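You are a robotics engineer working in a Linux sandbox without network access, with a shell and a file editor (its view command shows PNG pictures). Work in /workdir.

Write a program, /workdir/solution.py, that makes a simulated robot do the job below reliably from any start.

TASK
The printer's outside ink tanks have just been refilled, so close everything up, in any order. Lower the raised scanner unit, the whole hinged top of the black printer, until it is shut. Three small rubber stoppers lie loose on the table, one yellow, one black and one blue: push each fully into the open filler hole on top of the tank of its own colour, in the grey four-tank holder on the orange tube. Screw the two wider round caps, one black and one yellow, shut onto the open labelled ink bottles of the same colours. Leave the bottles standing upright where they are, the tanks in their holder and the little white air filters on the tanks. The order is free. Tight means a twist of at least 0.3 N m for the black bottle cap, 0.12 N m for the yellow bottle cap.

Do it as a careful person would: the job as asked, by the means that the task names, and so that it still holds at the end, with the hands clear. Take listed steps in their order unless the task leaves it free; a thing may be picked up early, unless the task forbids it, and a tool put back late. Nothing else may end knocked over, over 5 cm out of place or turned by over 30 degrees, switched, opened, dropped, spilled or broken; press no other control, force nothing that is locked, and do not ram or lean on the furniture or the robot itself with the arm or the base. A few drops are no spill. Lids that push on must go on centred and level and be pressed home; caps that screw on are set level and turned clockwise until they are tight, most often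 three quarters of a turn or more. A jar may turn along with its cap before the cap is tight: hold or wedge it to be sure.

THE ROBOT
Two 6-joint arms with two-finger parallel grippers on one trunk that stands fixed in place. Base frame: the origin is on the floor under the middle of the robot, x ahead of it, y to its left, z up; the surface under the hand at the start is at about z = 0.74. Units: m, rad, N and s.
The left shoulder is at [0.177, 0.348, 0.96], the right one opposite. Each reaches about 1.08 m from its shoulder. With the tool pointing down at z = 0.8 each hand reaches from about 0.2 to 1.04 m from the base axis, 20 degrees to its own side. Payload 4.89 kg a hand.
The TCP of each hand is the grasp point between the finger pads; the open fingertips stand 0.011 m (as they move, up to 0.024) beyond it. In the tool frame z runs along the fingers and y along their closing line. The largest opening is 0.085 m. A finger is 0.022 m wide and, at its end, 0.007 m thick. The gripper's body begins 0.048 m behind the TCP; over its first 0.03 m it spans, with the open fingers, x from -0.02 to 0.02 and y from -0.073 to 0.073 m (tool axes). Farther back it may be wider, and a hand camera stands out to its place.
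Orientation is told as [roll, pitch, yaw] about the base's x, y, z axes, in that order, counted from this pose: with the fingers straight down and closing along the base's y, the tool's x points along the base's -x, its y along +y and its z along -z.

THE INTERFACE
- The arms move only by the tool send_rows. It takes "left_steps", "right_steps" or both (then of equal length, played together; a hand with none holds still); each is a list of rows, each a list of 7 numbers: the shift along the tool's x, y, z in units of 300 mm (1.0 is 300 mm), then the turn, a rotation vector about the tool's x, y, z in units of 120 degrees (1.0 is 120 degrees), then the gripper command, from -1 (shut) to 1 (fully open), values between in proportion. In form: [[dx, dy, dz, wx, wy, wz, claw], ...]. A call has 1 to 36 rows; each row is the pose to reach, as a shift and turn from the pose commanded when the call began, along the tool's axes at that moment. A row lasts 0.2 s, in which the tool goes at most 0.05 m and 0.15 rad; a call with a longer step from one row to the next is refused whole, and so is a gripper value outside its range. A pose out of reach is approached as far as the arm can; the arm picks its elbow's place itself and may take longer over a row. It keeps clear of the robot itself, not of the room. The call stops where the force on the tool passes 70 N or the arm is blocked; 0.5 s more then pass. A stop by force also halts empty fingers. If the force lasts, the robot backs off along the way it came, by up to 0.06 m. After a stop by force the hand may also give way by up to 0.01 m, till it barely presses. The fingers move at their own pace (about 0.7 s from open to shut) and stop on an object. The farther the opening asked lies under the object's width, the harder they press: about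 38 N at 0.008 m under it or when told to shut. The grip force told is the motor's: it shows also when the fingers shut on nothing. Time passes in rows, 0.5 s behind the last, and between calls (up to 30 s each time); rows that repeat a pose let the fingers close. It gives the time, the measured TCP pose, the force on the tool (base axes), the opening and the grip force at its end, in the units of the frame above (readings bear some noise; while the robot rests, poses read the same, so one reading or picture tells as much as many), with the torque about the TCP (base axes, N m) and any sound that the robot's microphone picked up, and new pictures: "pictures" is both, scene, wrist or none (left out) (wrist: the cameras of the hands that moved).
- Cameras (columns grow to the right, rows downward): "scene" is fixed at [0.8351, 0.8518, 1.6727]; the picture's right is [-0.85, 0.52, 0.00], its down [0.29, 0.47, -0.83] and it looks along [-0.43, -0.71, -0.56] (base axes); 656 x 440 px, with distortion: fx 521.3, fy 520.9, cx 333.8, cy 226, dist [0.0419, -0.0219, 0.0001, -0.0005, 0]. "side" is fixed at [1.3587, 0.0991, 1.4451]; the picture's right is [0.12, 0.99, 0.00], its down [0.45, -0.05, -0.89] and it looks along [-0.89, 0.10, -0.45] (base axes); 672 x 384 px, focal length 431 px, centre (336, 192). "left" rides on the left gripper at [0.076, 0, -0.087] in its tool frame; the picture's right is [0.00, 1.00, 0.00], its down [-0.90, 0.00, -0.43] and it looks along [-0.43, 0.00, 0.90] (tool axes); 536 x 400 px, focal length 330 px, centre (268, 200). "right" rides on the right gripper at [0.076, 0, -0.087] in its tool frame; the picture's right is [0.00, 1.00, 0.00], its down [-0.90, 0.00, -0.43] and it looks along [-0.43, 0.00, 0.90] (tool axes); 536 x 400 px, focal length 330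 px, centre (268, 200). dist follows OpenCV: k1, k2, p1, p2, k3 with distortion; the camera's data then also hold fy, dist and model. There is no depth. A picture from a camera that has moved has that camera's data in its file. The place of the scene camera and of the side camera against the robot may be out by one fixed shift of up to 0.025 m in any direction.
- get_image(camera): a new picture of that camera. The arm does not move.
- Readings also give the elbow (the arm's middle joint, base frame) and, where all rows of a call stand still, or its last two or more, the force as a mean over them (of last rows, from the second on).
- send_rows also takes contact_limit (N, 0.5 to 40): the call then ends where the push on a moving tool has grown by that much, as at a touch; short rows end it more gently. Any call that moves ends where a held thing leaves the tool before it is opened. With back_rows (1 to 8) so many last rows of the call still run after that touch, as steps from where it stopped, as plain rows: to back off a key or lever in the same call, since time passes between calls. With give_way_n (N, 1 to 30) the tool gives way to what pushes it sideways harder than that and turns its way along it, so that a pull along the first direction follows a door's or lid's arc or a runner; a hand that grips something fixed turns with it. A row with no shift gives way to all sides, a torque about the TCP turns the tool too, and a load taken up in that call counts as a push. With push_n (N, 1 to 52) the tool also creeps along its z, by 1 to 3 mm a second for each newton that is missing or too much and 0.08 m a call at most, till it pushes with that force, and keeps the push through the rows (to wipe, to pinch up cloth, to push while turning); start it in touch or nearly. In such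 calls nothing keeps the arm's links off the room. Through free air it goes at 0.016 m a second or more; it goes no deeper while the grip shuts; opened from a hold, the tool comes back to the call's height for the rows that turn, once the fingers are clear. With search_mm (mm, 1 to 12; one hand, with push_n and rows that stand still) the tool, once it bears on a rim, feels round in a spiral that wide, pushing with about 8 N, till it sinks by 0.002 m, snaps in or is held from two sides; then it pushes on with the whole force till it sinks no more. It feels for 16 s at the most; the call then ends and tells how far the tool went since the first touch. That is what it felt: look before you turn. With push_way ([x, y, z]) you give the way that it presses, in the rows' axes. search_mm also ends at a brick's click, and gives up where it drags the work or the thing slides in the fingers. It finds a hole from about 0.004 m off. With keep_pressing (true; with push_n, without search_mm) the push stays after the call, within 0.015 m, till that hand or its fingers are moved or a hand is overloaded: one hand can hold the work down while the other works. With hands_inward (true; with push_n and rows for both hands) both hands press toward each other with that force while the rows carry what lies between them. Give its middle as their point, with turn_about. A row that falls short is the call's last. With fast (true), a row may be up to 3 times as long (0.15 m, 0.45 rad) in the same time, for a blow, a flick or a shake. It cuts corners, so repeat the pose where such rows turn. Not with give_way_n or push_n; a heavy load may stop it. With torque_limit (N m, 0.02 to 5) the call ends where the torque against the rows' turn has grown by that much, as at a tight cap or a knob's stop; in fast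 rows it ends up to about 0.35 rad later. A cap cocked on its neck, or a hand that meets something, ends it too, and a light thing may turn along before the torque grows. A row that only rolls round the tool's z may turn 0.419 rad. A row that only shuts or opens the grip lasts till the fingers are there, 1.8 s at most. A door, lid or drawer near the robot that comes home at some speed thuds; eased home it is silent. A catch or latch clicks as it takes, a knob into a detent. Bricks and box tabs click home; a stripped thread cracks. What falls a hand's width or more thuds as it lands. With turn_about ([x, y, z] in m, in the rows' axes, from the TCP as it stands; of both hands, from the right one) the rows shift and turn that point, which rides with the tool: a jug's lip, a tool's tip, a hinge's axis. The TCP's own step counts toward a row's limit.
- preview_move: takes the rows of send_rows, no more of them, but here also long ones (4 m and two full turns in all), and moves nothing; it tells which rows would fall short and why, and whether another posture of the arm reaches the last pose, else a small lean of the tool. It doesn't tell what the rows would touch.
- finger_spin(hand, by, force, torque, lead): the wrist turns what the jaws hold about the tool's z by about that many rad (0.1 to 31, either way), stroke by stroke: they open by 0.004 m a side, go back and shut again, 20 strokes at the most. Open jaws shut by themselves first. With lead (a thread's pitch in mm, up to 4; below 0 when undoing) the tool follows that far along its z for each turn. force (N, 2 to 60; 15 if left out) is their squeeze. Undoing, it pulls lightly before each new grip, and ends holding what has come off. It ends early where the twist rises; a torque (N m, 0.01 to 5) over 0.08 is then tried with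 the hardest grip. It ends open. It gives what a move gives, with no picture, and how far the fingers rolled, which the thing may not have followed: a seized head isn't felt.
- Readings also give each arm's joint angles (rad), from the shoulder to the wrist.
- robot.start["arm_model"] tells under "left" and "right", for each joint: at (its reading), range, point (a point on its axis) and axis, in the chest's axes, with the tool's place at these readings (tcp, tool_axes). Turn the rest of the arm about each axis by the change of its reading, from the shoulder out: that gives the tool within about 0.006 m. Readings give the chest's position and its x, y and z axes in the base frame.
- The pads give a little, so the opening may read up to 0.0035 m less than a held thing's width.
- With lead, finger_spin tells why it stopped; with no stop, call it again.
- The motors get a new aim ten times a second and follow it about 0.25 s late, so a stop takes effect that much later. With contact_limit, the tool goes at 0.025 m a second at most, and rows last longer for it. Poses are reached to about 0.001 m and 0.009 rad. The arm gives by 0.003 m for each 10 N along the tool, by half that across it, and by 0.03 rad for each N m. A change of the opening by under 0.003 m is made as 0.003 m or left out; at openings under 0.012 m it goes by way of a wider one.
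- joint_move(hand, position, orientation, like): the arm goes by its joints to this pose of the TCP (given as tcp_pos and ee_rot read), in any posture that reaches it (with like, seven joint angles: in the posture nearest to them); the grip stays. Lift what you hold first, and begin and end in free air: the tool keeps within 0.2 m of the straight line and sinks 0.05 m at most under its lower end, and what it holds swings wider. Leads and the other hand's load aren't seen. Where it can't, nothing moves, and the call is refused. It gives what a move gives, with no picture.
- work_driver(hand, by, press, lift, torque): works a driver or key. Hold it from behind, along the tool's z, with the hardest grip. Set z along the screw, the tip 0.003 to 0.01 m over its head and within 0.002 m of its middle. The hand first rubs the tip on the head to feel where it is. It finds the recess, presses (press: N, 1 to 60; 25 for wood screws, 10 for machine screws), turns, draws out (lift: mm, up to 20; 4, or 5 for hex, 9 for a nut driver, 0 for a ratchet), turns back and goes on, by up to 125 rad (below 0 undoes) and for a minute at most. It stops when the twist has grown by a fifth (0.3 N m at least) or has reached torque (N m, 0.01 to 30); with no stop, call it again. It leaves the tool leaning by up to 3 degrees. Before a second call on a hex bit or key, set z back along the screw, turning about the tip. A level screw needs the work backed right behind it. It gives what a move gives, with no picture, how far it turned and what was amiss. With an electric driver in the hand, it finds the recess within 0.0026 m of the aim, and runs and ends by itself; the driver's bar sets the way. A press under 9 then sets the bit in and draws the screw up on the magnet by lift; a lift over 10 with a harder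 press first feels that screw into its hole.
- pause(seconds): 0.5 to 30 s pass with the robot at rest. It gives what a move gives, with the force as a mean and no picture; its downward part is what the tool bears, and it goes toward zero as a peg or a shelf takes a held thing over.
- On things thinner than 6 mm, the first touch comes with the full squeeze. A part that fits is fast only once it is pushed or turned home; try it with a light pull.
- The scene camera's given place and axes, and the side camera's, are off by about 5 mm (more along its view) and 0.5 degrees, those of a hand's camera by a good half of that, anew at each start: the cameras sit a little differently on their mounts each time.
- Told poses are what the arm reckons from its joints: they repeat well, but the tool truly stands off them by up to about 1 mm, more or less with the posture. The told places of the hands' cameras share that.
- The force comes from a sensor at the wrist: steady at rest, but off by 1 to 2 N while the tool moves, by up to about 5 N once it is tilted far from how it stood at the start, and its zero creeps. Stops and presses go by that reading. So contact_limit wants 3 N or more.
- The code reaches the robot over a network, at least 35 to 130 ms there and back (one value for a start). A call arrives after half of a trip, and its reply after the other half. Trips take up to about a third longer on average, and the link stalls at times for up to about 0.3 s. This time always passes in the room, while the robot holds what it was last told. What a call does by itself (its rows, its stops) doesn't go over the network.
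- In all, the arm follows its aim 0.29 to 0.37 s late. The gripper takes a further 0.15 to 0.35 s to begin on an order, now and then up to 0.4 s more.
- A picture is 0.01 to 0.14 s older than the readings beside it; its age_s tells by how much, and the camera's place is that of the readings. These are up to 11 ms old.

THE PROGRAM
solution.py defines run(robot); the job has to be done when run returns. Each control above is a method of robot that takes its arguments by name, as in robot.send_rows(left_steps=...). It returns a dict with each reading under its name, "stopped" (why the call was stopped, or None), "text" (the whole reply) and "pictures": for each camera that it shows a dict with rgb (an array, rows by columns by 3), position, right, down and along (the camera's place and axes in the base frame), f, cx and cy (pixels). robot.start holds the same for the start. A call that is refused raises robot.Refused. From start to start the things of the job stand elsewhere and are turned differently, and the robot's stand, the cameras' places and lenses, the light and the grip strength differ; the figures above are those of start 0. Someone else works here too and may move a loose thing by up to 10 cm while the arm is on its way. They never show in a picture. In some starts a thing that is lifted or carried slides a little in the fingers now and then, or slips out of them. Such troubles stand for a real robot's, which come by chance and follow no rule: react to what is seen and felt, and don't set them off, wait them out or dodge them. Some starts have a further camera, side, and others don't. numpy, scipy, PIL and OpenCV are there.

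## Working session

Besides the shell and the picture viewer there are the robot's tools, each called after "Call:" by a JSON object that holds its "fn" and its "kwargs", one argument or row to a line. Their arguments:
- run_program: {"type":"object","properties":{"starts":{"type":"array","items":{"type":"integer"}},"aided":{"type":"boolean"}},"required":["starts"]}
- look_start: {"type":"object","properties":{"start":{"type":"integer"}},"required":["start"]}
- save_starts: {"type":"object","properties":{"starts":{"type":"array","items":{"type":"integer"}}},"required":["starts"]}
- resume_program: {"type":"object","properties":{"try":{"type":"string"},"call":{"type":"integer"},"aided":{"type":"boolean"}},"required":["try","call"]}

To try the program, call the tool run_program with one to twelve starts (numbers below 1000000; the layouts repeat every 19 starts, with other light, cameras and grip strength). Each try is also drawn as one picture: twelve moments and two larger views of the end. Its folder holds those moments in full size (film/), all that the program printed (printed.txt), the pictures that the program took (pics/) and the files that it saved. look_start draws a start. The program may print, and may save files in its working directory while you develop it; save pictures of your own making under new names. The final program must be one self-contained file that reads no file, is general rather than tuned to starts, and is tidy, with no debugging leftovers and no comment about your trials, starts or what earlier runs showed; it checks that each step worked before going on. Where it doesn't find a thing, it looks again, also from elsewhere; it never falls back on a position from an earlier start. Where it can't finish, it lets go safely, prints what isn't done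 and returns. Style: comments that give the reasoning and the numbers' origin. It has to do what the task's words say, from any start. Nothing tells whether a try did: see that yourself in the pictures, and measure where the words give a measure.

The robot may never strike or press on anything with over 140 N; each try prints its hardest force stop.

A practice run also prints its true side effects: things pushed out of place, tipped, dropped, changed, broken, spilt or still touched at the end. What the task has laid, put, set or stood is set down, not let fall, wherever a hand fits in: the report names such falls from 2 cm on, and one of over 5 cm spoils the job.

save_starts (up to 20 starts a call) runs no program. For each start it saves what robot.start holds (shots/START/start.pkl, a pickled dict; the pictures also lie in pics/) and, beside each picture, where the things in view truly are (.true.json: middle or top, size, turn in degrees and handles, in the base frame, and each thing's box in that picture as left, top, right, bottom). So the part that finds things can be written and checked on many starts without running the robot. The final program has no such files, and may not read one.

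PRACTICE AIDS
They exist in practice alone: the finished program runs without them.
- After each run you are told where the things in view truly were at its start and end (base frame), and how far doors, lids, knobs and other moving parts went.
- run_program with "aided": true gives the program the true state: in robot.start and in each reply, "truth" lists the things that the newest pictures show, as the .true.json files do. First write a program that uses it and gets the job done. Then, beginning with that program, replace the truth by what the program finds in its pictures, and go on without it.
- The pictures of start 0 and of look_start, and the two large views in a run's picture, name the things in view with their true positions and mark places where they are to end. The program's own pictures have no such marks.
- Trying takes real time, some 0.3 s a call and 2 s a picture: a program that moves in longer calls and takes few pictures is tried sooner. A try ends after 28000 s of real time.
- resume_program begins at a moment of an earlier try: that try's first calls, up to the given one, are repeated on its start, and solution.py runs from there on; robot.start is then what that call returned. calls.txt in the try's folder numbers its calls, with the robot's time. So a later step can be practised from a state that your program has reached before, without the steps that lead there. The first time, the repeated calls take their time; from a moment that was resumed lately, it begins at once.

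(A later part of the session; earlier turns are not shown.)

```bash
cd /workdir && cat src/30_desk.py src/40_view.py
```

```text
class Desk:
    """What has been found on the desk, and moves that keep clear of it."""
    # Each thing as upright cylinders (radius, height), a millimetre or two over its size.
    POSTS = {'bottle': [(0.022, 0.095), (0.014, 0.128)], 'tank': [(0.027, 0.099)],
             'cap': [(0.013, 0.017)], 'stopper': [(0.010, 0.017)]}

    def __init__(self, arms):
        self.arms = arms
        self.places = {}      # name -> (x, y)
        self.rough = set()    # the names that were seen from afar only, which is up to 8 mm off
        self.holder = None    # the middle of the tank holder
        self.holder_turn = 0.0
        self.bare = np.zeros((0, 2))   # spots where there is nothing but table

    def other(self, arm):
        return self.arms[1 - self.arms.index(arm)]

    def posts(self, without=()):
        return [(*place, radius + 0.008 * (name in self.rough), TABLE + height)
                for name, place in self.places.items() if name not in without
                for radius, height in self.POSTS[name.split()[1]]]

    def gaps(self, arm, poses, opening, without=(), floor=True, other=None):
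        """For each pose the least gap of arm and gripper to anything, or -1 if it is out of reach.
        `other` stands in for the other arm's present balls."""
        q, room = arm.chain.inverse([pose[0] for pose in poses], [pose[1] for pose in poses])
        middles, radii = arm.chain.balls(q, opening)
        x, z = middles[..., 0], middles[..., 2]
        gaps = [gap_to_posts(middles, radii, self.posts(without)),
                gap_between(middles, radii, *(other or self.other(arm).balls())),
                (np.maximum(x - 0.17, z - 0.80) - radii).min(1)]   # the plate that the robot stands on
        if self.holder is not None:
            # Monitor, printer and spray bottle stand behind the work, up to 0.46 m high. The hands stay
            # in front of them, above them, or within a camera's swing of the tanks and their tube.
            aside = middles[..., 1] - self.holder[1]
            from_tanks = np.hypot(x - self.holder[0], aside - np.clip(aside, 0, 0.25))
            gaps.append((np.max([self.holder[0] + 0.07 - x, z - TABLE - 0.47, 0.135 - from_tanks], 0) - radii).min(1))
        if floor:
            gaps.append((z - radii).min(1) - TABLE)
        return np.where(room > 0.03, np.min(gaps, 0), -1.0)

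    def room_above(self, arm, poses, opening, without):
        """For each pose the least gap on the way straight down to it."""
        return np.min([self.gaps(arm, [(place + rise * UP, tool) for place, tool in poses], opening, without, floor=False)
                       for rise in (0, 0.02, 0.045, 0.075, 0.11, 0.15)], 0)

    def in_sight(self, eye, target, without):
        """Whether no bottle or tank stands between a camera and a point, or just beside that line."""
        ray = target + np.outer(np.linspace(0, 1, 20), eye - target)
        return gap_to_posts(ray[None], np.full(20, 0.009), [post for post in self.posts(without) if post[3] > TABLE + 0.05])[0] > 0

    def travel(self, arm, place, tool, opening=None, without=()):
        """Go to a pose, directly or over the lowest height that clears everything."""
        start, end = (arm.aim_place, arm.aim_tool), (np.asarray(place, float), tool)
        width = max(arm.opening, opening or 0)
        ends = self.gaps(arm, [start, end], width, without)
        if ends[1] < 0:
            raise Trouble(f'the {arm.hand} hand cannot get to {np.round(place, 3)}')
        wanted = min(0.02, ends[1] - 0.001, max(ends[0], 0.0) - 0.001)
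        best = (-np.inf, None)
        for height in (None, 0.17, 0.24, 0.32, 0.42, 0.52):
            if height is None:
                poses = arm.sweep(start, end)
            else:
                rise, drop = [(at(p, max(p[2], TABLE + height)), t) for p, t in (start, end)]
                poses = arm.line(*rise) + arm.sweep(rise, drop) + arm.line(*end, start=drop)
            halves = [((a[0] + b[0]) / 2, b[1]) for a, b in zip(poses, poses[1:])]
            gap = self.gaps(arm, poses + halves, width, without).min()
            if gap > best[0]:
                best = (gap, poses)
            if gap >= wanted:
                break
        if best[0] < min(wanted, 0.004):
            raise Trouble(f'the {arm.hand} hand has no free way to {np.round(place, 3)}')
        # The last pose is held for a row, so that a picture taken next finds the arm at rest.
        stopped = arm.follow(best[1] + best[1][-1:], opening)
        if stopped or np.linalg.norm(arm.place - end[0]) > 0.015:
            raise Trouble(f'the {arm.hand} hand did not get to {np.round(place, 3)}: {stopped}')

    def park(self, arm):
        """Take an arm high up to its own side, clear of all the work."""
        place = np.array([0.42, 0.48 * arm.side, TABLE + 0.6])
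        if np.linalg.norm(arm.place - place) > 0.02:
            self.travel(arm, place, tool_axes(0), WIDE)

    def free_spots(self):
        """Bare spots, best first: a gripper's half width from the tall things, and between the two arms."""
        room = np.full(len(self.bare), 0.1)
        for x, y, radius, top in self.posts():
            room = np.minimum(room, (np.linalg.norm(self.bare - (x, y), axis=1) - radius) * (1 if top > TABLE + 0.05 else 2.5))
        return self.bare[np.argsort(0.1 * np.linalg.norm(self.bare - (0.42, 0), axis=1) - room)]

    def choose_hold(self, holder, name):
        """How one hand holds a bottle from the side while the other turns its cap from above:
        (score, least gap, the holder's TCP, its tool axes, the middle yaw of the other hand's strokes)."""
        screwer, place = self.other(holder), self.places[name]
        over = at(place, TABLE + CAP_GRIP + CAP_RISE)
        options = [(yaw, lean) for yaw in np.radians(np.arange(-110, 111, 10)) for lean in (1.02, 1.10)]
        tools = [tool_axes(*option) for option in options]
        # The TCP stays 6 mm short of the bottle's axis, which leaves the palm more room at the shoulder.
        poses = [(at(place, TABLE + BOTTLE_GRIP) - 0.006 * tool[:, 2], tool) for tool in tools]
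        away = (np.zeros((1, 3)), np.zeros(1))
        way = np.min([self.gaps(holder, [(p - back * heading(yaw) + rise * UP, t) for (p, t), (yaw, _) in zip(poses, options)],
                                BOTTLE_OPEN, [name], other=away)
                      for back, rise in ((0.025, 0.006), (0.05, 0.012), (0.05, 0.06), (0.05, 0.12))], 0)
        # The desk is known to be bare only on the robot's side of the bottle, so the arm is to stay there.
        q = holder.chain.inverse([p for p, _ in poses], tools)[0]
        middles, radii = holder.chain.balls(q, 0)
        beyond = np.where((radii > 0.04) & (middles[..., 2] < TABLE + 0.35), middles[..., 0] + radii, 0).max(1) - place[0]
        best = (-np.inf,)
        for middle in np.radians([0, -30, 30, -60, 60]):
            strokes = [(over, tool_axes(middle + k * STROKE / 2)) for k in np.linspace(-1, 1, 7)]
            own = self.gaps(screwer, strokes, CAP_OPEN, [name], other=away).min()
            middles, radii = screwer.chain.balls(screwer.chain.inverse(over, [t for _, t in strokes])[0], CAP_OPEN)
            swept = (middles.reshape(-1, 3), np.tile(radii, len(strokes)))
            gaps = np.minimum(np.minimum(way, own), self.gaps(holder, poses, 0.05, [name], other=swept))
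            scores = gaps + 0.05 * np.minimum(way, 0.04) - 0.08 * np.maximum(beyond + 0.02, 0) - 0.001 * abs(middle)
            i = np.argmax(scores)
            if scores[i] > best[0]:
                best = (scores[i], gaps[i], *poses[i], middle)
        return best


class View:
    """A hand camera's picture, with the pose of the tool that it rode on."""

    def __init__(self, picture, place, tool, opening, mount):
        self.f, self.centre = picture['f'], np.array([picture['cx'], picture['cy']])
        self.tool = tool
        self.told = np.array(picture['position']), np.array([picture[k] for k in ('right', 'down', 'along')]).T
        self.remount(mount)
        # The table is the pale grey that fills most of the picture: it sets the white balance.
        rgb = np.asarray(picture['rgb'], np.float32) + 1
        light = rgb.mean(2)
        pale = (np.ptp(rgb, axis=2) < 0.35 * light) & (light >= np.percentile(light, 50))
        grey = np.median(rgb[pale], 0) if pale.sum() > 500 else np.full(3, light.mean())
        self.rgb = (rgb / grey).astype(np.float32)
        self.tints = {}
        # 1 where the picture shows the room, 0 where the hand's own fingers may be.
        self.clear = np.ones(rgb.shape[:2], np.float32)
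        for *middle, radius in gripper_balls(opening):
            if middle[2] > -0.06:
                point = place + tool @ middle
                u, v = self.project(point)
                cv2.circle(self.clear, (int(u), int(v)), int((radius + 0.005) / self.pixel_size(point)), 0, -1)

    def remount(self, mount):
        """Apply the camera's mounting error: a shift and a small turn, both in the tool frame."""
        self.position = self.told[0] + self.tool @ mount[:3]
        self.axes = turn(self.tool @ mount[3:]) @ self.told[1]

    def project(self, points):
        local = (np.asarray(points) - self.position) @ self.axes
        return self.centre + self.f * local[..., :2] / np.maximum(local[..., 2:], 1e-3)

    def on_level(self, pixels, z):
        """Where the rays through these pixels meet the level plane at height z."""
        pixels = np.asarray(pixels, float)
        rays = np.concatenate([(pixels - self.centre) / self.f, np.ones_like(pixels[..., :1])], -1) @ self.axes.T
        return self.position + rays * ((z - self.position[2]) / rays[..., 2:])

    def pixel_size(self, point):
        return float((point - self.position) @ self.axes[:, 2]) / self.f

    def sample(self, image, points):
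        """The image's values at a grid of points in the room."""
        pixels = self.project(points).astype(np.float32)
        return cv2.remap(image, pixels[..., 0], pixels[..., 1], cv2.INTER_LINEAR)

    def tint(self, colour):
        """How strongly each pixel has this colour: about 0 on the table, 0.5 to 1 on a thing."""
        if colour not in self.tints:
            light = cv2.GaussianBlur(self.rgb.mean(2), (0, 0), 1.5)
            # Closing wipes out everything narrower than a bottle and leaves the table's own shading.
            width = int(np.clip(0.055 * self.f / max(self.position[2] - TABLE - 0.06, 0.1), 31, 121)) | 1
            ground = cv2.blur(cv2.morphologyEx(light, cv2.MORPH_CLOSE, np.ones((width, width))), (9, 9))
            r, g, b = np.moveaxis(self.rgb / np.maximum(ground, 0.25)[..., None], 2, 0)
            total = 0.5 + (r + g + b) / 6
            most, least = np.maximum(np.maximum(r, g), b), np.minimum(np.minimum(r, g), b)
            self.tints = {'cyan': (b - r) / total,
                          'magenta': (r - g - np.maximum(g - b, 0)) / total,
                          'yellow': (np.minimum(r, g) - b - 0.5 * np.maximum(r - g, 0)) / total,
                          'black': 1 - most - 0.5 * (most - least),
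                          'any': 1 - least,
                          'pale': ((light > 0.33) & (most - least < 0.35 * most)).astype(np.float32)}
        return self.tints[colour]


def level_grid(middle, half, step, z):
    """Points on a level plane round a middle; rows run along x, columns along y."""
    xs, ys = (m + np.arange(-round(h / step), round(h / step) + 1) * step for m, h in zip(middle, np.broadcast_to(half, 2)))
    return np.dstack([*np.meshgrid(xs, ys, indexing='ij'), np.full((len(xs), len(ys)), z)])
```

```bash
cd /workdir && cat src/50_find.py
```

```text
def circle(radius, z, count=24):
    angles = np.arange(count) * 2 * np.pi / count
    return np.c_[radius * np.cos(angles), radius * np.sin(angles), np.full(count, z)]


# The loose things as convex parts, each a set of corners; the origin is under their middle, and a
# stopper's tab stands on its +x side.
SHAPES = {
    'stopper': [np.r_[circle(0.0070, 0), circle(0.0075, 0.006)], np.r_[circle(0.009, 0.006), circle(0.009, 0.0085)],
                np.array([(TAB_OFFSET + x, y, z) for x in (-0.0015, 0.0015) for y in (-0.004, 0.004) for z in (0.0085, 0.017)])],
    'cap': [np.r_[circle(0.012, 0), circle(0.012, 0.016)]],
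}
COMPASS = circle(1, 0, 32)[:, :2]
HALF_UP = TABLE + 0.008   # the height of a loose thing's middle


def blobs(view, colour):
    """The small things of this colour that lie free on the table: (place, outline in pixels)."""
    tint = cv2.GaussianBlur(view.tint(colour), (0, 0), 0.7)
    images = (tint, cv2.GaussianBlur(view.tint('any'), (0, 0), 0.7), view.clear, view.rgb.mean(2))
    found = []
    # Shadows tint the table too, so several thresholds are tried.
    for level in ((0.35, 0.5, 0.62, 0.72) if colour == 'black' else (0.17, 0.3, 0.45)):
        for contour in cv2.findContours((tint > level).astype(np.uint8), cv2.RETR_LIST, cv2.CHAIN_APPROX_NONE)[0]:
            if len(contour) < 12 or cv2.contourArea(contour, oriented=True) > 0:   # a speck or a hole
                continue
            points = contour[:, 0].astype(float)
            middle = view.on_level(points.mean(0), HALF_UP)
            if view.pixel_size(middle) <= 0:
                continue
            widths = np.ptp(view.on_level(points, HALF_UP)[:, :2] @ COMPASS.T, axis=0)
            if not (0.008 < widths.min() < 0.03 and widths.max() < 0.045):
                continue
            # Each point is then moved to where the thing gives way to the table fastest, which a soft
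            # shadow does not shift.
            points = ndimage.gaussian_filter1d(points, 1.5, axis=0, mode='wrap')
            along = np.roll(points, -1, 0) - np.roll(points, 1, 0)
            normals = along[:, ::-1] * [-1, 1] / (np.linalg.norm(along, axis=1, keepdims=True) + 1e-9)
            steps = np.arange(-4, 5.1, 0.25)
            across = (points[:, None] + normals[:, None] * steps[:, None]).astype(np.float32)
            hue, solid, seen, bright = (cv2.remap(image, across[..., 0], across[..., 1], cv2.INTER_CUBIC) for image in images)
            fall = np.maximum(solid[:, :-6] - solid[:, 6:], 1e-3)
            points += normals * ((fall ** 4 * steps[3:-3]).sum(1) / (fall ** 4).sum(1))[:, None]
            sharpness = np.sqrt(fall.max(1)).mean() ** 2
            on_table = (hue[:, -1] < 0.5 * np.median(hue[:, 4])) & (bright[:, -1] > 0.3) & (seen[:, -1] > 0.5)
            if on_table.mean() > 0.75 and sharpness > SHARP:
                found.append((sharpness, view.on_level((points.min(0) + points.max(0)) / 2, HALF_UP)[:2], points))
    kept = []
    for _, place, points in sorted(found, key=lambda blob: -blob[0]):
        if all(np.linalg.norm(place - other) > 0.012 for other, _ in kept):
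            kept.append((place, points))
    return kept
SHARP=0.1


def outline_near(view, colour, place, within):
    """The outline of the thing of this colour that lies nearest to a place, or None."""
    near = [(np.linalg.norm(seen - place), outline) for seen, outline in blobs(view, colour)]
    distance, outline = min(near, key=lambda pair: pair[0], default=(np.inf, None))
    return outline if distance < within else None


def outline_misses(view, outline, shape, place, rotation):
    """How far (m) each point of an outline lies outside the silhouette of a shape in this pose."""
    reach = outline @ COMPASS.T
    misses = [(reach - (view.project(place + part @ rotation.T) @ COMPASS.T).max(0)).max(1) for part in shape]
    return np.min(misses, 0) * view.pixel_size(place)


def loose_things(views, colour):
    """The stoppers and caps of a colour in these views, the best seen first: (kind, place)."""
    sightings = [(place, np.ptp(view.on_level(outline, HALF_UP)[:, :2] @ COMPASS.T, axis=0).min())
                 for view in views for place, outline in blobs(view, colour)]
    things = []
    while sightings:
        # Two cameras can disagree by 14 mm; the stoppers are 18 mm wide and the caps 24.
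        group = [s for s in sightings if np.linalg.norm(s[0] - sightings[0][0]) < 0.014]
        sightings = [s for s in sightings if np.linalg.norm(s[0] - sightings[0][0]) >= 0.014]
        width = np.median([s[1] for s in group])
        if 0.0125 < width < 0.028:
            things.append((len(group), 'stopper' if width < 0.02 else 'cap', np.mean([s[0] for s in group], 0)))
    return [thing[1:] for thing in sorted(things, key=lambda thing: -thing[0])]


def ring_means(view, colour, grid, outer, inner=-1):
    """For each grid point the mean tint between two radii round it; nan where the view hides most of that."""
    step = grid[1, 0, 0] - grid[0, 0, 0]
    span = np.arange(-int(outer / step), int(outer / step) + 1) * step
    radii = np.hypot(*np.meshgrid(span, span))
    kernel = ((radii <= outer) & (radii > inner)).astype(np.float32)
    seen = view.sample(view.clear, grid)
    total, share = (cv2.filter2D(image, -1, kernel / kernel.sum())
                    for image in (seen * view.sample(np.clip(view.tint(colour), 0, 1), grid), seen))
    return np.where(share > 0.7, total / np.maximum(share, 0.1), np.nan)


def over_views(maps):
    """The mean of maps that have gaps, with half a vote for 0, so that one view alone counts for less."""
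    return np.nansum(maps, 0) / (np.isfinite(maps).sum(0) + 0.5)


def edge_votes(view, grid, radius, squareness=2.0, angle=0.0):
    """For each grid point, how well the picture's edges run along a level outline round it (1 at best).
    Only their direction counts, since the clear plastic makes them faint and their contrast changes sides.
    The outline is a circle or, with a squareness over 2, a rounded square."""
    step, size = grid[1, 0, 0] - grid[0, 0, 0], len(grid)
    pad = int(1.3 * radius / step) + 8
    wide = level_grid(grid[..., :2].mean((0, 1)), (size // 2 + pad) * step, step, grid[0, 0, 2])
    image = cv2.GaussianBlur(np.sqrt(view.sample(view.rgb, wide)), (0, 0), 0.0005 / step)
    slope = (np.gradient(image, axis=0) + 1j * np.gradient(image, axis=1)) * 0.001 / step
    # Squaring doubles the angle, so opposite slopes agree; 0.03 per mm is about the pictures' grain.
    field = (slope ** 2).sum(2) / ((np.abs(slope) ** 2).sum(2) + 0.03 ** 2) * view.sample(view.clear, wide)
    ways = circle(1, 0, 72)[:, :2]
    rim = ways * radius / (np.abs(ways) ** squareness).sum(1, keepdims=True) ** (1 / squareness)
    rim, normals = (p @ [1, 1j] * np.exp(1j * angle) for p in (rim, np.sign(rim) * np.abs(rim) ** (squareness - 1)))
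    votes = np.zeros((size, size))
    for point, normal in zip(rim / step, normals / np.abs(normals)):
        i, j = pad + round(point.real), pad + round(point.imag)
        votes += (field[i:i + size, j:j + size] / normal ** 2).real
    return votes / len(rim)


def best_of(grid, votes):
    """The highest vote, and its place as the middle of the top of its peak."""
    peak = np.unravel_index(votes.argmax(), votes.shape)
    weights = np.maximum(votes - 0.9 * votes[peak], 0) * (np.linalg.norm(grid - grid[peak], axis=2) < 0.002) + 1e-12
    return votes[peak], np.tensordot(weights, grid[..., :2], 2) / weights.sum()


def tank_corner(colour, angle):
    """The way from the holder's middle to a tank's, when the holder is turned by this angle."""
    return turn(angle * UP)[:2, :2] @ TANK_CORNERS[colour] * TANK_SPACING / 2


def find_holder(views):
    """Where all four inks stand in their square: (score, the holder's middle, its turn)."""
    grid = level_grid((0.55, 0), (0.35, 0.7), 0.002, TABLE + TANK_INK)
    maps = {colour: over_views([ring_means(view, colour, grid, 0.012) for view in views]) for colour in TANK_CORNERS}
    best = (0, None, 0)
    for angle in np.radians(np.arange(-180, 180, 6)):
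        product = 1
        for colour, inks in maps.items():
            shift = tank_corner(colour, angle) / 0.002
            product = product * cv2.warpAffine(inks, np.c_[np.eye(2), -shift[::-1]], grid.shape[1::-1])
        i = np.unravel_index(product.argmax(), product.shape)
        if product[i] > best[0]:
            best = (product[i], grid[i][:2], angle)
    return best[0] ** 0.25, best[1], best[2]


def find_hole(views, colour, near, angle, within):
    """A tank's filler hole from close views: (score, place). Three outlines vote: the hole's rim,
    the filter's disc, which stands toward the holder's middle, and the tank's shoulder."""
    inward = -tank_corner(colour, angle) * 0.0106 / (TANK_SPACING / 2)
    outlines = ((0.4, 0, 0.080, 0.0076, 2.6), (0.35, inward, 0.088, 0.0058, 2.0), (0.25, 0, 0.070, 0.0196, 2.6))
    votes = sum(weight * edge_votes(view, level_grid(near + shift, within, 0.0003, TABLE + height), radius, squareness, angle)
                for view in views for weight, shift, height, radius, squareness in outlines)
    return best_of(level_grid(near, within, 0.0003, 0), votes / len(views))


def find_neck(views, near, within, step=0.0003):
    """A bottle's axis by the coloured ring at the foot of its clear neck: (score, place)."""
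    grid = level_grid(near, within, step, TABLE + 0.1065)
    return best_of(grid, np.mean([0.7 * edge_votes(view, grid, 0.0118) + 0.3 * edge_votes(view, grid, 0.009) for view in views], 0))


def bottle_places(views, colour):
    """Likely places of a bottle, best first: a round ink surface with a neck over it and pale table all around."""
    grid = level_grid((0.5, 0), (0.35, 0.7), 0.002, TABLE + BOTTLE_INK)
    ink = over_views([ring_means(view, colour, grid, 0.017) for view in views])
    around = over_views([ring_means(view, 'pale', grid, 0.055, 0.03) for view in views])
    score = ink * np.clip(around / 0.55, 0, 1) ** 2
    found = []
    for i, j in np.argwhere((score == ndimage.maximum_filter(score, 21)) & (score > 0.3)):
        place = grid[i, j, :2]
        # Each view looks for the neck by itself, since they differ by more than the ring is thick.
        necks = [find_neck([view], place, 0.012, 0.001)[0] for view in views
                 if view.sample(view.clear, level_grid(place, 0.012, 0.004, TABLE + 0.1065)).min() > 0.5]
        if necks and np.mean(necks) > 0.3:
            found.append((score[i, j] * np.mean(necks), place))
    return [place for _, place in sorted(found, key=lambda pair: -pair[0])]


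def bare_spots(views):
    """Places in front of the robot with nothing but pale table for 3 cm around."""
    grid = level_grid((0.42, 0), (0.16, 0.3), 0.002, TABLE)
    pale = np.fmax.reduce([ring_means(view, 'pale', grid, 0.03) for view in views])
    return grid[::5, ::5, :2][pale[::5, ::5] > 0.97]


def white_words(view):
    """Pixel middles and widths of the small white patches that lie level on a dark ground."""
    light = cv2.morphologyEx(view.rgb.min(2), cv2.MORPH_CLOSE, np.ones((1, 5)))   # joins the letters
    light = cv2.morphologyEx(light, cv2.MORPH_OPEN, np.ones((3, 9)))              # drops glints on edges
    ground = cv2.morphologyEx(light, cv2.MORPH_OPEN, np.ones((13, 13)))
    peak = cv2.dilate(light, np.ones((9, 21)))
    mask = (light > (ground + peak) / 2) & (peak > 2 * ground + 0.2 * np.percentile(light, 99))
    _, _, boxes, middles = cv2.connectedComponentsWithStats(mask.astype(np.uint8))
    return [(middle, width) for (_, _, width, height, _), middle in zip(boxes[1:], middles[1:]) if 2.5 * height < width < 60]


def find_name_plate(views):
    """Where two views agree on the maker's name on the raised scanner unit's front, or None."""
    found = []
    for a, b in itertools.combinations(views, 2):
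        for (pixel_a, width_a), (pixel_b, width_b) in itertools.product(white_words(a), white_words(b)):
            rays = [view.on_level(pixel, 0.0) - view.position for view, pixel in ((a, pixel_a), (b, pixel_b))]
            reach = np.linalg.lstsq(np.c_[rays[0], -rays[1]], b.position - a.position, rcond=None)[0]
            on_a, on_b = a.position + reach[0] * rays[0], b.position + reach[1] * rays[1]
            widths = np.array([width_a * a.pixel_size(on_a), width_b * b.pixel_size(on_b)])
            error = max(np.linalg.norm(on_a - on_b), np.abs(widths - NAME_WIDTH).max())
            if error < 0.007 and 0.22 < on_a[2] - TABLE < 0.42:
                found.append((error, (on_a + on_b) / 2))
    return min(found, key=lambda pair: pair[0], default=(0, None))[1]


class Camera:
    """A hand's camera. It sits a few millimetres off its told place, which is too much for these small
    parts, so it learns how it sits from each loose thing that it sees from several sides."""

    def __init__(self, arm):
        self.arm = arm
        self.mount = np.zeros(6)
        self.certainty = np.diag([1 / 0.003] * 3 + [1 / 0.006] * 3)   # from the errors that the interface names
        self.trained = False

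    def look(self):
        arm = self.arm
        return View(arm.robot.get_image(camera=arm.hand)['pictures'][arm.hand], arm.place, arm.tool, arm.opening, self.mount)

    def fit(self, sightings, kind, place, angle=None):
        """Fit a thing standing on the table to its outlines: (mean miss, place, angle of its tab).
        Without a given angle the mount is fitted too, and kept if the outlines agree."""
        def outlines(x):
            point = at(x[6:8], TABLE)
            for view, outline in sightings:
                view.remount(x[:6])
                # The last unknown is how many pixels the blur adds to an outline.
                yield outline_misses(view, outline, SHAPES[kind], point, turn(x[8] * UP)) - x[9] * view.pixel_size(point)

        def misses(x):
            # Weighted so that each outline, whatever its length, tells the place to 0.4 mm.
            return np.concatenate([part / (0.0004 * np.sqrt(len(part) / 2)) for part in outlines(x)]
                                  + [self.certainty @ (x[:6] - self.mount), [x[9] / 0.5, x[8] / 100]])

        x = np.r_[self.mount, place, angle or 0, 0]
        scale = np.array([1e-3] * 8 + [0.1, 0.1])
        if angle is not None:
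            x[6:8] = least_squares(lambda p: misses(np.r_[x[:6], p, x[8:]]), place, x_scale=1e-3).x
        else:
            angles = np.radians(np.arange(-180, 180, 10))
            for round_ in range(3):
                if round_:
                    x[8] = angles[np.argmin([(misses(np.r_[x[:8], a, x[9]]) ** 2).sum() for a in angles])]
                result = least_squares(misses, x, x_scale=scale, max_nfev=12)
                x = result.x
        miss = max(np.abs(part).mean() for part in outlines(x))
        if angle is None and miss < 0.0009:
            spread = np.linalg.inv(result.jac.T @ result.jac)[:6, :6]
            self.mount, self.certainty = x[:6], np.linalg.cholesky(np.linalg.inv(spread)).T
            self.trained = True
        return miss, x[6:8], x[8]
```

```bash
cd /workdir && cat src/60_job.py
```

```text
class Job:
    """The steps of the job. Each raises Trouble if a check fails, and can be begun again after recover()."""

    def __init__(self, robot):
        readings = dict(robot.start)
        self.arms = [Arm(robot, hand, readings) for hand in HANDS]
        self.left = self.arms[0]
        self.cameras = {arm: Camera(arm) for arm in self.arms}
        self.desk = Desk(self.arms)
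        self.loose = {'black stopper', 'yellow stopper', 'cyan stopper', 'black cap', 'yellow cap'}
        self.loads = {}      # arm -> (the name of what it carries, the TCP's height over its foot, opening to let go)
        self.mistaken = []   # (name, place) of what looked right from afar but not from near
        self.surveys = 0
        self.surveyed = False

    # ---- looking

    def survey(self):
        """Find everything from high up. Each further survey looks from other places."""
        desk, views = self.desk, []
        x, inner, outer = ((0.33, 0.13, 0.40), (0.40, 0.02, 0.28), (0.36, 0.20, 0.52))[self.surveys % 3]
        self.surveys += 1
        for arm in self.arms:
            desk.park(desk.other(arm))
            for y in (inner, outer):
                desk.travel(arm, [x, y * arm.side, TABLE + 0.5], tool_axes(0), WIDE)
                views.append(self.cameras[arm].look())
        score, holder, angle = find_holder(views)
        if score < 0.35:
            raise Trouble('the tanks are not to be seen')
        places = {f'{colour} tank': holder + tank_corner(colour, angle) for colour in TANK_CORNERS}

        def choose(name, candidates, spacing):
            for place in candidates:
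                if (0.2 < place[0] < holder[0] + 0.04 and abs(place[1]) < 0.65
                        and all(np.linalg.norm(place - known) > spacing for known in places.values())
                        and not any(name == wrong and np.linalg.norm(place - there) < 0.015 for wrong, there in self.mistaken)):
                    return {name: place}
            return {}

        for colour in TWIST:
            places.update(choose(f'{colour} bottle', bottle_places(views, colour), 0.035))
        for colour in ('black', 'yellow', 'cyan'):
            things = loose_things(views, colour)
            for name in sorted(name for name in self.loose if name.startswith(colour)):
                places.update(choose(name, [place for kind, place in things if name.endswith(kind)], 0.015))
        desk.places, desk.rough, desk.holder, desk.holder_turn = places, set(places), holder, angle
        desk.bare = bare_spots(views)
        if not all(f'{colour} bottle' in places for colour in TWIST):
            raise Trouble('a bottle is not to be seen')   # it would not be safe to reach down then
        self.surveyed = True

    def place_of(self, name):
        if name not in self.desk.places:
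            raise Trouble(f'the {name} is not to be seen')
        return self.desk.places[name]

    def look_round(self, arm, target, height, ahead=0.0, without=()):
        """Views of a point from three sides, in which what is left of the camera's error cancels.
        With `ahead` the tool stands back by that much, for a more slanting view."""
        desk, views = self.desk, []
        way = target - arm.chain.points[0]
        yaws = np.arctan2(way[1], way[0]) + np.array([-2.1, 0, 2.1])
        if arm.joints[5] * arm.chain.roll_sign < 0:   # begin on the side that the wrist is turned to already
            yaws = yaws[::-1]
        for nominal in yaws:
            options = [(nominal + more, ahead * share) for share in (1, 0.6) for more in (0, -0.3, 0.3, -0.6, 0.6)]
            poses = [(at(target - back * heading(yaw), height), tool_axes(yaw)) for yaw, back in options]
            for (place, tool), gap in zip(poses, desk.gaps(arm, poses, WIDE)):
                if gap > 0.004 and desk.in_sight(place + tool @ LENS, target, without):
                    desk.travel(arm, place, tool, WIDE)
                    views.append(self.cameras[arm].look())
                    break
        return views

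    def measure_loose(self, arm, name):
        """Find a stopper's or cap's exact place; returns the direction in which a stopper's tab stands."""
        (colour, kind), camera, place = name.split(), self.cameras[arm], self.place_of(name)
        views = []
        if kind == 'cap' or not camera.trained:
            views += self.look_round(arm, at(place, HALF_UP), LOOK)
        if kind == 'stopper' or len(views) < 3:
            views += self.look_round(arm, at(place, HALF_UP), LOOK, ahead=0.07)   # only so does the tab stand out
        sightings = [(view, outline_near(view, colour, place, 0.02)) for view in views]
        sightings = [(view, outline) for view, outline in sightings if outline is not None]
        if len(sightings) < 2:
            raise Trouble(f'the {name} is not where it was seen')
        miss, found, angle = camera.fit(sightings, kind, place)
        if miss > 0.0009:
            raise Trouble(f'what was taken for the {name} has another shape')
        self.desk.places[name] = found
        self.desk.rough.discard(name)
        return angle

    def measure_tanks(self):
        desk = self.desk
        views = self.look_round(self.left, at(desk.holder, TABLE + 0.1), TABLE + 0.2, without=TANKS)
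        if len(views) < 2:
            raise Trouble('there is no room to look at the tanks')
        for within in (0.012, 0.004):   # the second pass has the holder's turn from the first
            found = {colour: find_hole(views, colour, desk.places[f'{colour} tank'], desk.holder_turn, within) for colour in TANK_CORNERS}
            if np.median([score for score, _ in found.values()]) < 0.35:
                raise Trouble('the tanks are not where they were seen')
            desk.holder = np.mean([place for _, place in found.values()], 0)
            desk.holder_turn = np.angle(sum(complex(*(place - desk.holder)) / complex(*TANK_CORNERS[colour])
                                            for colour, (_, place) in found.items()))
            desk.places.update({f'{colour} tank': place for colour, (_, place) in found.items()})
        desk.rough -= set(TANKS)

    def measure_bottle(self, arm, name):
        place = self.place_of(name)
        views = self.look_round(arm, at(place, TABLE + 0.11), TABLE + 0.22, without=[name])
        score, found = find_neck(views, place, 0.015) if views else (0, None)
        if score < 0.35:
            raise Trouble(f'the {name} is not where it was seen')
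        self.desk.places[name] = found
        self.desk.rough.discard(name)

    # ---- picking up and setting down

    def first_fit(self, arm, name, poses, opening, need=0.004):
        """The index of the first of these grasps that has room, or None. Before it gives up it takes a
        close look at the tall neighbours, as they were given a wide berth so far."""
        desk = self.desk
        while True:
            fitting = np.flatnonzero(desk.room_above(arm, poses, opening, [name]) > need)
            near = [other for other in desk.rough if other.split()[1] in ('bottle', 'tank')
                    and np.linalg.norm(desk.places[other] - desk.places[name]) < 0.14]
            if len(fitting) or not near:
                return fitting[0] if len(fitting) else None
            if near[0] in TANKS:
                desk.park(self.arms[1])
                self.measure_tanks()
                if arm is not self.left:
                    desk.park(self.left)
            else:
                self.measure_bottle(arm, near[0])

    def pick(self, arm, name, angle, pose, opening, width):
        """Take a measured thing with this grasp, and lift it over the bottles."""
        desk, (colour, kind), (grasp, tool) = self.desk, name.split(), pose
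        # A last look from just above: somebody may have moved it while the arm was on its way.
        desk.travel(arm, at(grasp, TABLE + 0.115), tool, opening, [name])
        view = self.cameras[arm].look()
        outline = outline_near(view, colour, desk.places[name], 0.006)
        if outline is None:
            raise Trouble(f'the {name} is no longer where it was')
        miss, place, _ = self.cameras[arm].fit([(view, outline)], kind, desk.places[name], angle)
        if miss > 0.0012 or np.linalg.norm(place - desk.places[name]) > 0.003:
            raise Trouble(f'the {name} has been moved')
        arm.steer(grasp + 0.022 * UP)
        if arm.steer(grasp, contact_limit=7):
            raise Trouble(f'the fingers met something over the {name}')
        self.loads[arm] = (name, grasp[2] - TABLE, opening)
        if abs(arm.grip(0) - width) > 0.002:
            del self.loads[arm]
            arm.grip(opening)
            raise Trouble(f'the fingers did not get hold of the {name}')
        del desk.places[name]
        arm.lift(CARRY)
        self.check_load(arm, width)

    def check_load(self, arm, width):
        if abs(arm.opening - width) > 0.002:
            raise Trouble(f'the {self.loads[arm][0]} has slipped')

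    def set_down(self, arm):
        """Put what the arm carries on a bare spot, lowering it until the table bears it."""
        desk, (name, height, opening) = self.desk, self.loads[arm]
        arm.lift(CARRY)
        lean = np.arcsin(arm.aim_tool[2, 0] * -1)
        poses = [(at(spot, TABLE + height), tool_axes(0, lean)) for spot in desk.free_spots()[:200:5]]
        fitting = np.flatnonzero(desk.room_above(arm, poses, opening, []) > 0.01) if poses else []
        if not len(fitting):
            raise Trouble(f'there is no place to put the {name} down')
        spot, tool = poses[fitting[0]]
        desk.travel(arm, at(spot, CARRY), tool)
        arm.steer(spot + 0.025 * UP)
        arm.lower(spot[2] - 0.004, 6)
        arm.grip(opening)
        del self.loads[arm]
        desk.places[name] = spot[:2]
        desk.rough.add(name)
        arm.lift(CARRY)

    def move_aside(self, name, measured_by, angle):
        """Take a thing from a tight corner to open table, with whatever yaw, lean and arm fit in there."""
        height, opening, width = ((CAP_GRIP, CAP_OPEN, CAP_WIDTH) if name.endswith('cap')
                                  else (FLANGE_GRIP, FLANGE_OPEN, FLANGE_WIDTH))
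        options = [(yaw, lean) for lean in (0, -0.2, 0.2, -0.35, 0.35) for yaw in YAWS]
        for arm in (measured_by, self.desk.other(measured_by)):
            self.desk.park(self.desk.other(arm))
            if arm is not measured_by:
                angle = self.measure_loose(arm, name)
            # A leaning fingertip's corner hangs lower by half the finger's width times the sine.
            poses = [(at(self.desk.places[name], TABLE + height + 0.011 * abs(np.sin(lean))), tool_axes(yaw, lean))
                     for yaw, lean in options]
            choice = self.first_fit(arm, name, poses, opening, need=0.002)
            if choice is not None:
                self.pick(arm, name, angle, poses[choice], opening, width)
                self.set_down(arm)
                return
        raise Trouble(f'there is no room for the fingers at the {name}')

    # ---- the steps

    def plug(self, colour):
        """Push a stopper into its tank. It is held by its tab: by the thin flange it would tilt."""
        desk, arm, name = self.desk, self.left, f'{colour} stopper'
        for last in (False, True):
            desk.park(self.arms[1])
            angle = self.measure_loose(arm, name)
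            self.measure_tanks()
            hole = desk.places[f'{colour} tank']
            # The tab is to end up pointing away from the filter, which leaves the fingers most room.
            corner = tank_corner(colour, desk.holder_turn)
            outward = np.arctan2(corner[1], corner[0])
            sides = sorted((np.pi / 2, -np.pi / 2), key=lambda side: -np.cos(outward + side))
            ends = [(at(hole, TABLE + TAB_GRIP + STOPPER_RISE) + TAB_OFFSET * heading(outward), tool_axes(outward + side))
                    for side in sides]
            usable = np.flatnonzero(desk.room_above(arm, ends, TAB_OPEN, TANKS) > 0.002)
            if not len(usable):
                raise Trouble(f'there is no room over the {colour} tank')
            grasps = [(at(desk.places[name], TABLE + TAB_GRIP) + TAB_OFFSET * heading(angle), tool_axes(angle + sides[i]))
                      for i in usable]
            choice = self.first_fit(arm, name, grasps, TAB_OPEN)
            if choice is not None:
                break
            if last:
                raise Trouble(f'there is no room for the fingers at the {name}')
            self.move_aside(name, arm, angle)
        self.pick(arm, name, angle, grasps[choice], TAB_OPEN, TAB_WIDTH)
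        seat, tool = ends[usable[choice]]
        desk.travel(arm, at(seat, CARRY), tool)
        self.check_load(arm, TAB_WIDTH)
        score, seen = find_hole([self.cameras[arm].look()], colour, hole, desk.holder_turn, 0.008)
        if score < 0.3 or np.linalg.norm(seen - hole) > 0.004:
            raise Trouble('the tanks have been moved')
        arm.steer(seat + 0.016 * UP)
        arm.steer(seat + 0.012 * UP)
        self.check_load(arm, TAB_WIDTH)
        arm.lower(seat[2] - 0.01, 8)
        touched = arm.lower(seat[2] - 0.012, 22)
        if not touched or arm.place[2] > seat[2] + 0.0035:
            raise Trouble(f'the {name} does not go into its hole')
        # The fingers open by 2 mm a side only, as the filter stands right behind one of them.
        arm.move(arm.aim_place + 0.001 * UP, opening=0.0078)
        del self.loads[arm]
        self.loose.remove(name)
        arm.steer(seat + 0.018 * UP)
        self.press_home(colour, seat, tool)

    def press_home(self, colour, seat, tool):
        """Press on the tab with shut fingertips, which also tells how high the stopper stands."""
        arm = self.left
        arm.grip(0)
        touched = arm.lower(seat[2] - 0.002, 25)
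        height = arm.place[2] - seat[2]
        arm.lift(CARRY)
        if not touched:
            self.loose.add(f'{colour} stopper')
            raise Trouble(f'the {colour} stopper is not in its tank')
        if height > 0.0085:
            raise Trouble(f'the {colour} stopper stands too high')

    def cap(self, colour):
        desk, bottle = self.desk, f'{colour} bottle'
        place = self.place_of(bottle)
        holds = {arm: desk.choose_hold(arm, bottle) for arm in self.arms}
        # Of two equal ways, the arm on the bottle's side is to turn the cap.
        holder = max(self.arms, key=lambda arm: holds[arm][0] + 0.004 * ((arm is self.left) == (place[1] < -0.1)))
        screwer = desk.other(holder)
        if f'{colour} cap' in self.loose:
            self.start_cap(screwer, colour, holds[holder][4])
        else:
            desk.park(holder)
            self.measure_bottle(screwer, bottle)
        self.tighten(screwer, colour)

    def start_cap(self, arm, colour, middle):
        """Set a cap level on its bottle and give it a first stroke, so that the thread holds it."""
        desk, name, bottle = self.desk, f'{colour} cap', f'{colour} bottle'
        for last in (False, True):
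            desk.park(desk.other(arm))
            self.measure_loose(arm, name)
            self.measure_bottle(arm, bottle)
            grasps = [(at(desk.places[name], TABLE + CAP_GRIP), tool_axes(yaw)) for yaw in YAWS]
            choice = self.first_fit(arm, name, grasps, CAP_OPEN)
            if choice is not None:
                break
            if last:
                raise Trouble(f'there is no room for the fingers at the {name}')
            self.move_aside(name, arm, 0.0)
        self.pick(arm, name, 0.0, grasps[choice], CAP_OPEN, CAP_WIDTH)
        seat, yaw = at(desk.places[bottle], TABLE + CAP_GRIP + CAP_RISE + 0.0035), middle + STROKE / 2
        # From 3 cm beyond the bottle the camera sees the neck's ring past the cap.
        desk.travel(arm, at(seat, CARRY) + 0.03 * heading(yaw), tool_axes(yaw))
        self.check_load(arm, CAP_WIDTH)
        score, seen = find_neck([self.cameras[arm].look()], seat[:2], 0.008)
        if score < 0.3 or np.linalg.norm(seen - seat[:2]) > 0.004:
            raise Trouble(f'the {bottle} has been moved')
        arm.steer(seat + 0.025 * UP)
        arm.steer(seat + 0.016 * UP)
        self.check_load(arm, CAP_WIDTH)
        touched = arm.lower(seat[2] - 0.008, 6)
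        # Off the middle it would rest on the neck's rim, 9 mm higher, and turning would drag the bottle round.
        if not touched or arm.place[2] > seat[2] + 0.005:
            raise Trouble(f'the {name} does not go on its bottle')
        arm.move(rest=2, push_n=6)
        arm.move(tool=turn(-STROKE * UP) @ arm.aim_tool, push_n=6)
        arm.grip(CAP_OPEN)
        del self.loads[arm]
        self.loose.remove(name)
        arm.aim_place, arm.aim_tool = arm.place, arm.tool   # the tool sinks a little as the push ends
        arm.lift(CARRY)

    def tighten(self, screwer, colour):
        """Screw a started cap home while the other hand keeps the bottle from turning along."""
        desk, holder, bottle = self.desk, self.desk.other(screwer), f'{colour} bottle'
        _, gap, grasp, tool, middle = desk.choose_hold(holder, bottle)
        if gap < 0.002:
            raise Trouble(f'there is no room to hold the {bottle}')
        stand_off = at(grasp, grasp[2] + 0.012) - 0.05 * np.cross(tool[:, 1], UP)
        seat, begin = at(desk.places[bottle], TABLE + CAP_GRIP + CAP_RISE), tool_axes(middle + STROKE / 2)
        # The turning hand waits high over the bottle: parked, its shoulder would be in the other arm's way.
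        desk.travel(screwer, at(seat, TABLE + 0.5), begin, CAP_OPEN)
        desk.travel(holder, stand_off, tool, BOTTLE_OPEN)
        try:
            if holder.steer(grasp, contact_limit=8):
                raise Trouble(f'the fingers met something at the {bottle}')
            holder.grip(BOTTLE_WIDTH + 0.009)   # the last bit is then slow, and the bottle is not knocked
            if abs(holder.grip(0) - BOTTLE_WIDTH) > 0.005:
                raise Trouble(f'the fingers did not get hold of the {bottle}')
            desk.travel(screwer, seat + 0.025 * UP, begin, CAP_OPEN, [bottle])
            if screwer.steer(seat, contact_limit=8):
                raise Trouble(f'the fingers met something over the {colour} cap')
            self.screw(screwer, colour, begin)
        finally:
            if screwer.place[2] < CARRY:
                screwer.grip(CAP_OPEN)
                screwer.lift(CARRY)
            holder.grip(BOTTLE_OPEN)
            holder.move(stand_off, shift=0.025)
            desk.travel(screwer, at(seat, TABLE + 0.5), begin)
            desk.park(holder)

    def screw(self, arm, colour, begin):
        """Turn clockwise, stroke by stroke, until the twist that is read at rest is the one wanted."""
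        turned = STROKE
        while turned < 4 * np.pi:
            if abs(arm.grip(0) - CAP_WIDTH) > 0.002:
                self.loose.add(f'{colour} cap')
                raise Trouble(f'the {colour} cap is not on its bottle')
            arm.move(rest=3)
            zero = arm.torque[2]
            # Slowly, since a stop comes 0.3 s late and the seat is stiff (1.4 N m per rad for the black cap).
            arm.follow([(arm.aim_place, turn(-angle * UP) @ begin) for angle in np.linspace(0, STROKE, 29)[1:]], torque_limit=0.06)
            while True:
                arm.move(rest=3)
                stroke, twist = -turn_of(arm.tool @ begin.T)[2], arm.torque[2] - zero
                if twist >= TWIST[colour]:
                    if turned + stroke < np.pi:
                        raise Trouble(f'the {colour} cap binds before it is down')
                    return
                if stroke > STROKE - 0.05 + 0.5 * (twist > 0.05):
                    break
                arm.move(tool=turn(-0.04 * UP) @ arm.aim_tool)
            turned += stroke
            arm.grip(CAP_OPEN)
            arm.follow(arm.sweep((arm.aim_place, arm.aim_tool), (arm.aim_place, begin)))
        raise Trouble(f'the {colour} cap does not get tight')

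    def shut_scanner(self):
        """Press the scanner unit down along its hinge's arc with shut fingertips."""
        desk, arm, tool = self.desk, self.left, tool_axes(0, 0.75)
        desk.park(self.arms[1])
        views, plate = [], None
        for x, y in ((0.47, 0.12), (0.47, 0.38), (0.42, 0.25), (0.42, 0.5), (0.42, 0.0)):
            desk.travel(arm, [x, y, TABLE + 0.59], tool_axes(0, 0.6), WIDE)
            views.append(self.cameras[arm].look())
            plate = find_name_plate(views)
            if plate is not None:
                break
        else:
            raise Trouble('the raised scanner unit is not to be seen')
        rise = plate[2] - HINGE_HEIGHT
        hinge = np.array([plate[0] + np.sqrt(PLATE_RADIUS ** 2 - rise ** 2), plate[1], HINGE_HEIGHT])
        raised = np.arcsin(rise / PLATE_RADIUS) - PLATE_ANGLE

        def over_lid(angle):
            return hinge + turn([0, angle, 0]) @ [-0.29, 0, 0.06] - 0.024 * tool[:, 2]

        before = plate + [-0.08, 0, 0.16]
        try:
            if arm.move(before, tool, opening=0) or arm.move(over_lid(raised + 0.1), shift=0.03):
                raise Trouble('the hand did not get over the scanner unit')
            arc = [(over_lid(angle), tool) for angle in np.linspace(raised + 0.1, -0.06, 30)]
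            touched = arm.follow(arc, contact_limit=12)
            miss = arm.place[2] - over_lid(0)[2]
            if not touched or abs(miss) > 0.008:
                raise Trouble(f'the scanner unit does not bear the hand where it would when shut ({miss:+.3f} m)')
        finally:
            arm.lift(TABLE + 0.3)
            arm.move(before)
            arm.move([0.45, before[1], TABLE + 0.55])

    def recover(self):
        """Get both hands empty and out of the way; what has moved or fallen is then looked for afresh."""
        self.surveyed = False
        for arm in self.arms:
            if arm in self.loads and arm.opening > 0.0015:
                self.set_down(arm)
            self.loads.pop(arm, None)
            arm.lift(CARRY)


LENS = np.array([0.076, 0.0, -0.087])
TANKS = [f'{colour} tank' for colour in TANK_CORNERS]
YAWS = np.radians(sorted(range(-165, 181, 15), key=abs))
HINGE_HEIGHT = TABLE + 0.146
PLATE_RADIUS = 0.329
PLATE_ANGLE = 0.11


def run(robot):
    job = Job(robot)
    steps = {'the blue stopper': lambda: job.plug('cyan'),
             'the black stopper': lambda: job.plug('black'),
             'the yellow stopper': lambda: job.plug('yellow'),
             'the black cap': lambda: job.cap('black'),
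             'the yellow cap': lambda: job.cap('yellow'),
             'the scanner unit': job.shut_scanner}
    for _ in range(4):
        for what, step in list(steps.items()):
            try:
                if not job.surveyed:
                    job.survey()
                step()
                del steps[what]
            except (Trouble, robot.Refused) as trouble:
                print(f'{what}: {trouble}')
                try:
                    job.recover()
                except (Trouble, robot.Refused) as trouble:
                    print(f'while letting go: {trouble}')
    for arm in job.arms:
        try:
            job.desk.park(arm)
        except (Trouble, robot.Refused) as trouble:
            print(f'while clearing the hands: {trouble}')
    print('Not done: ' + ', '.join(steps) if steps else 'All done.')
```

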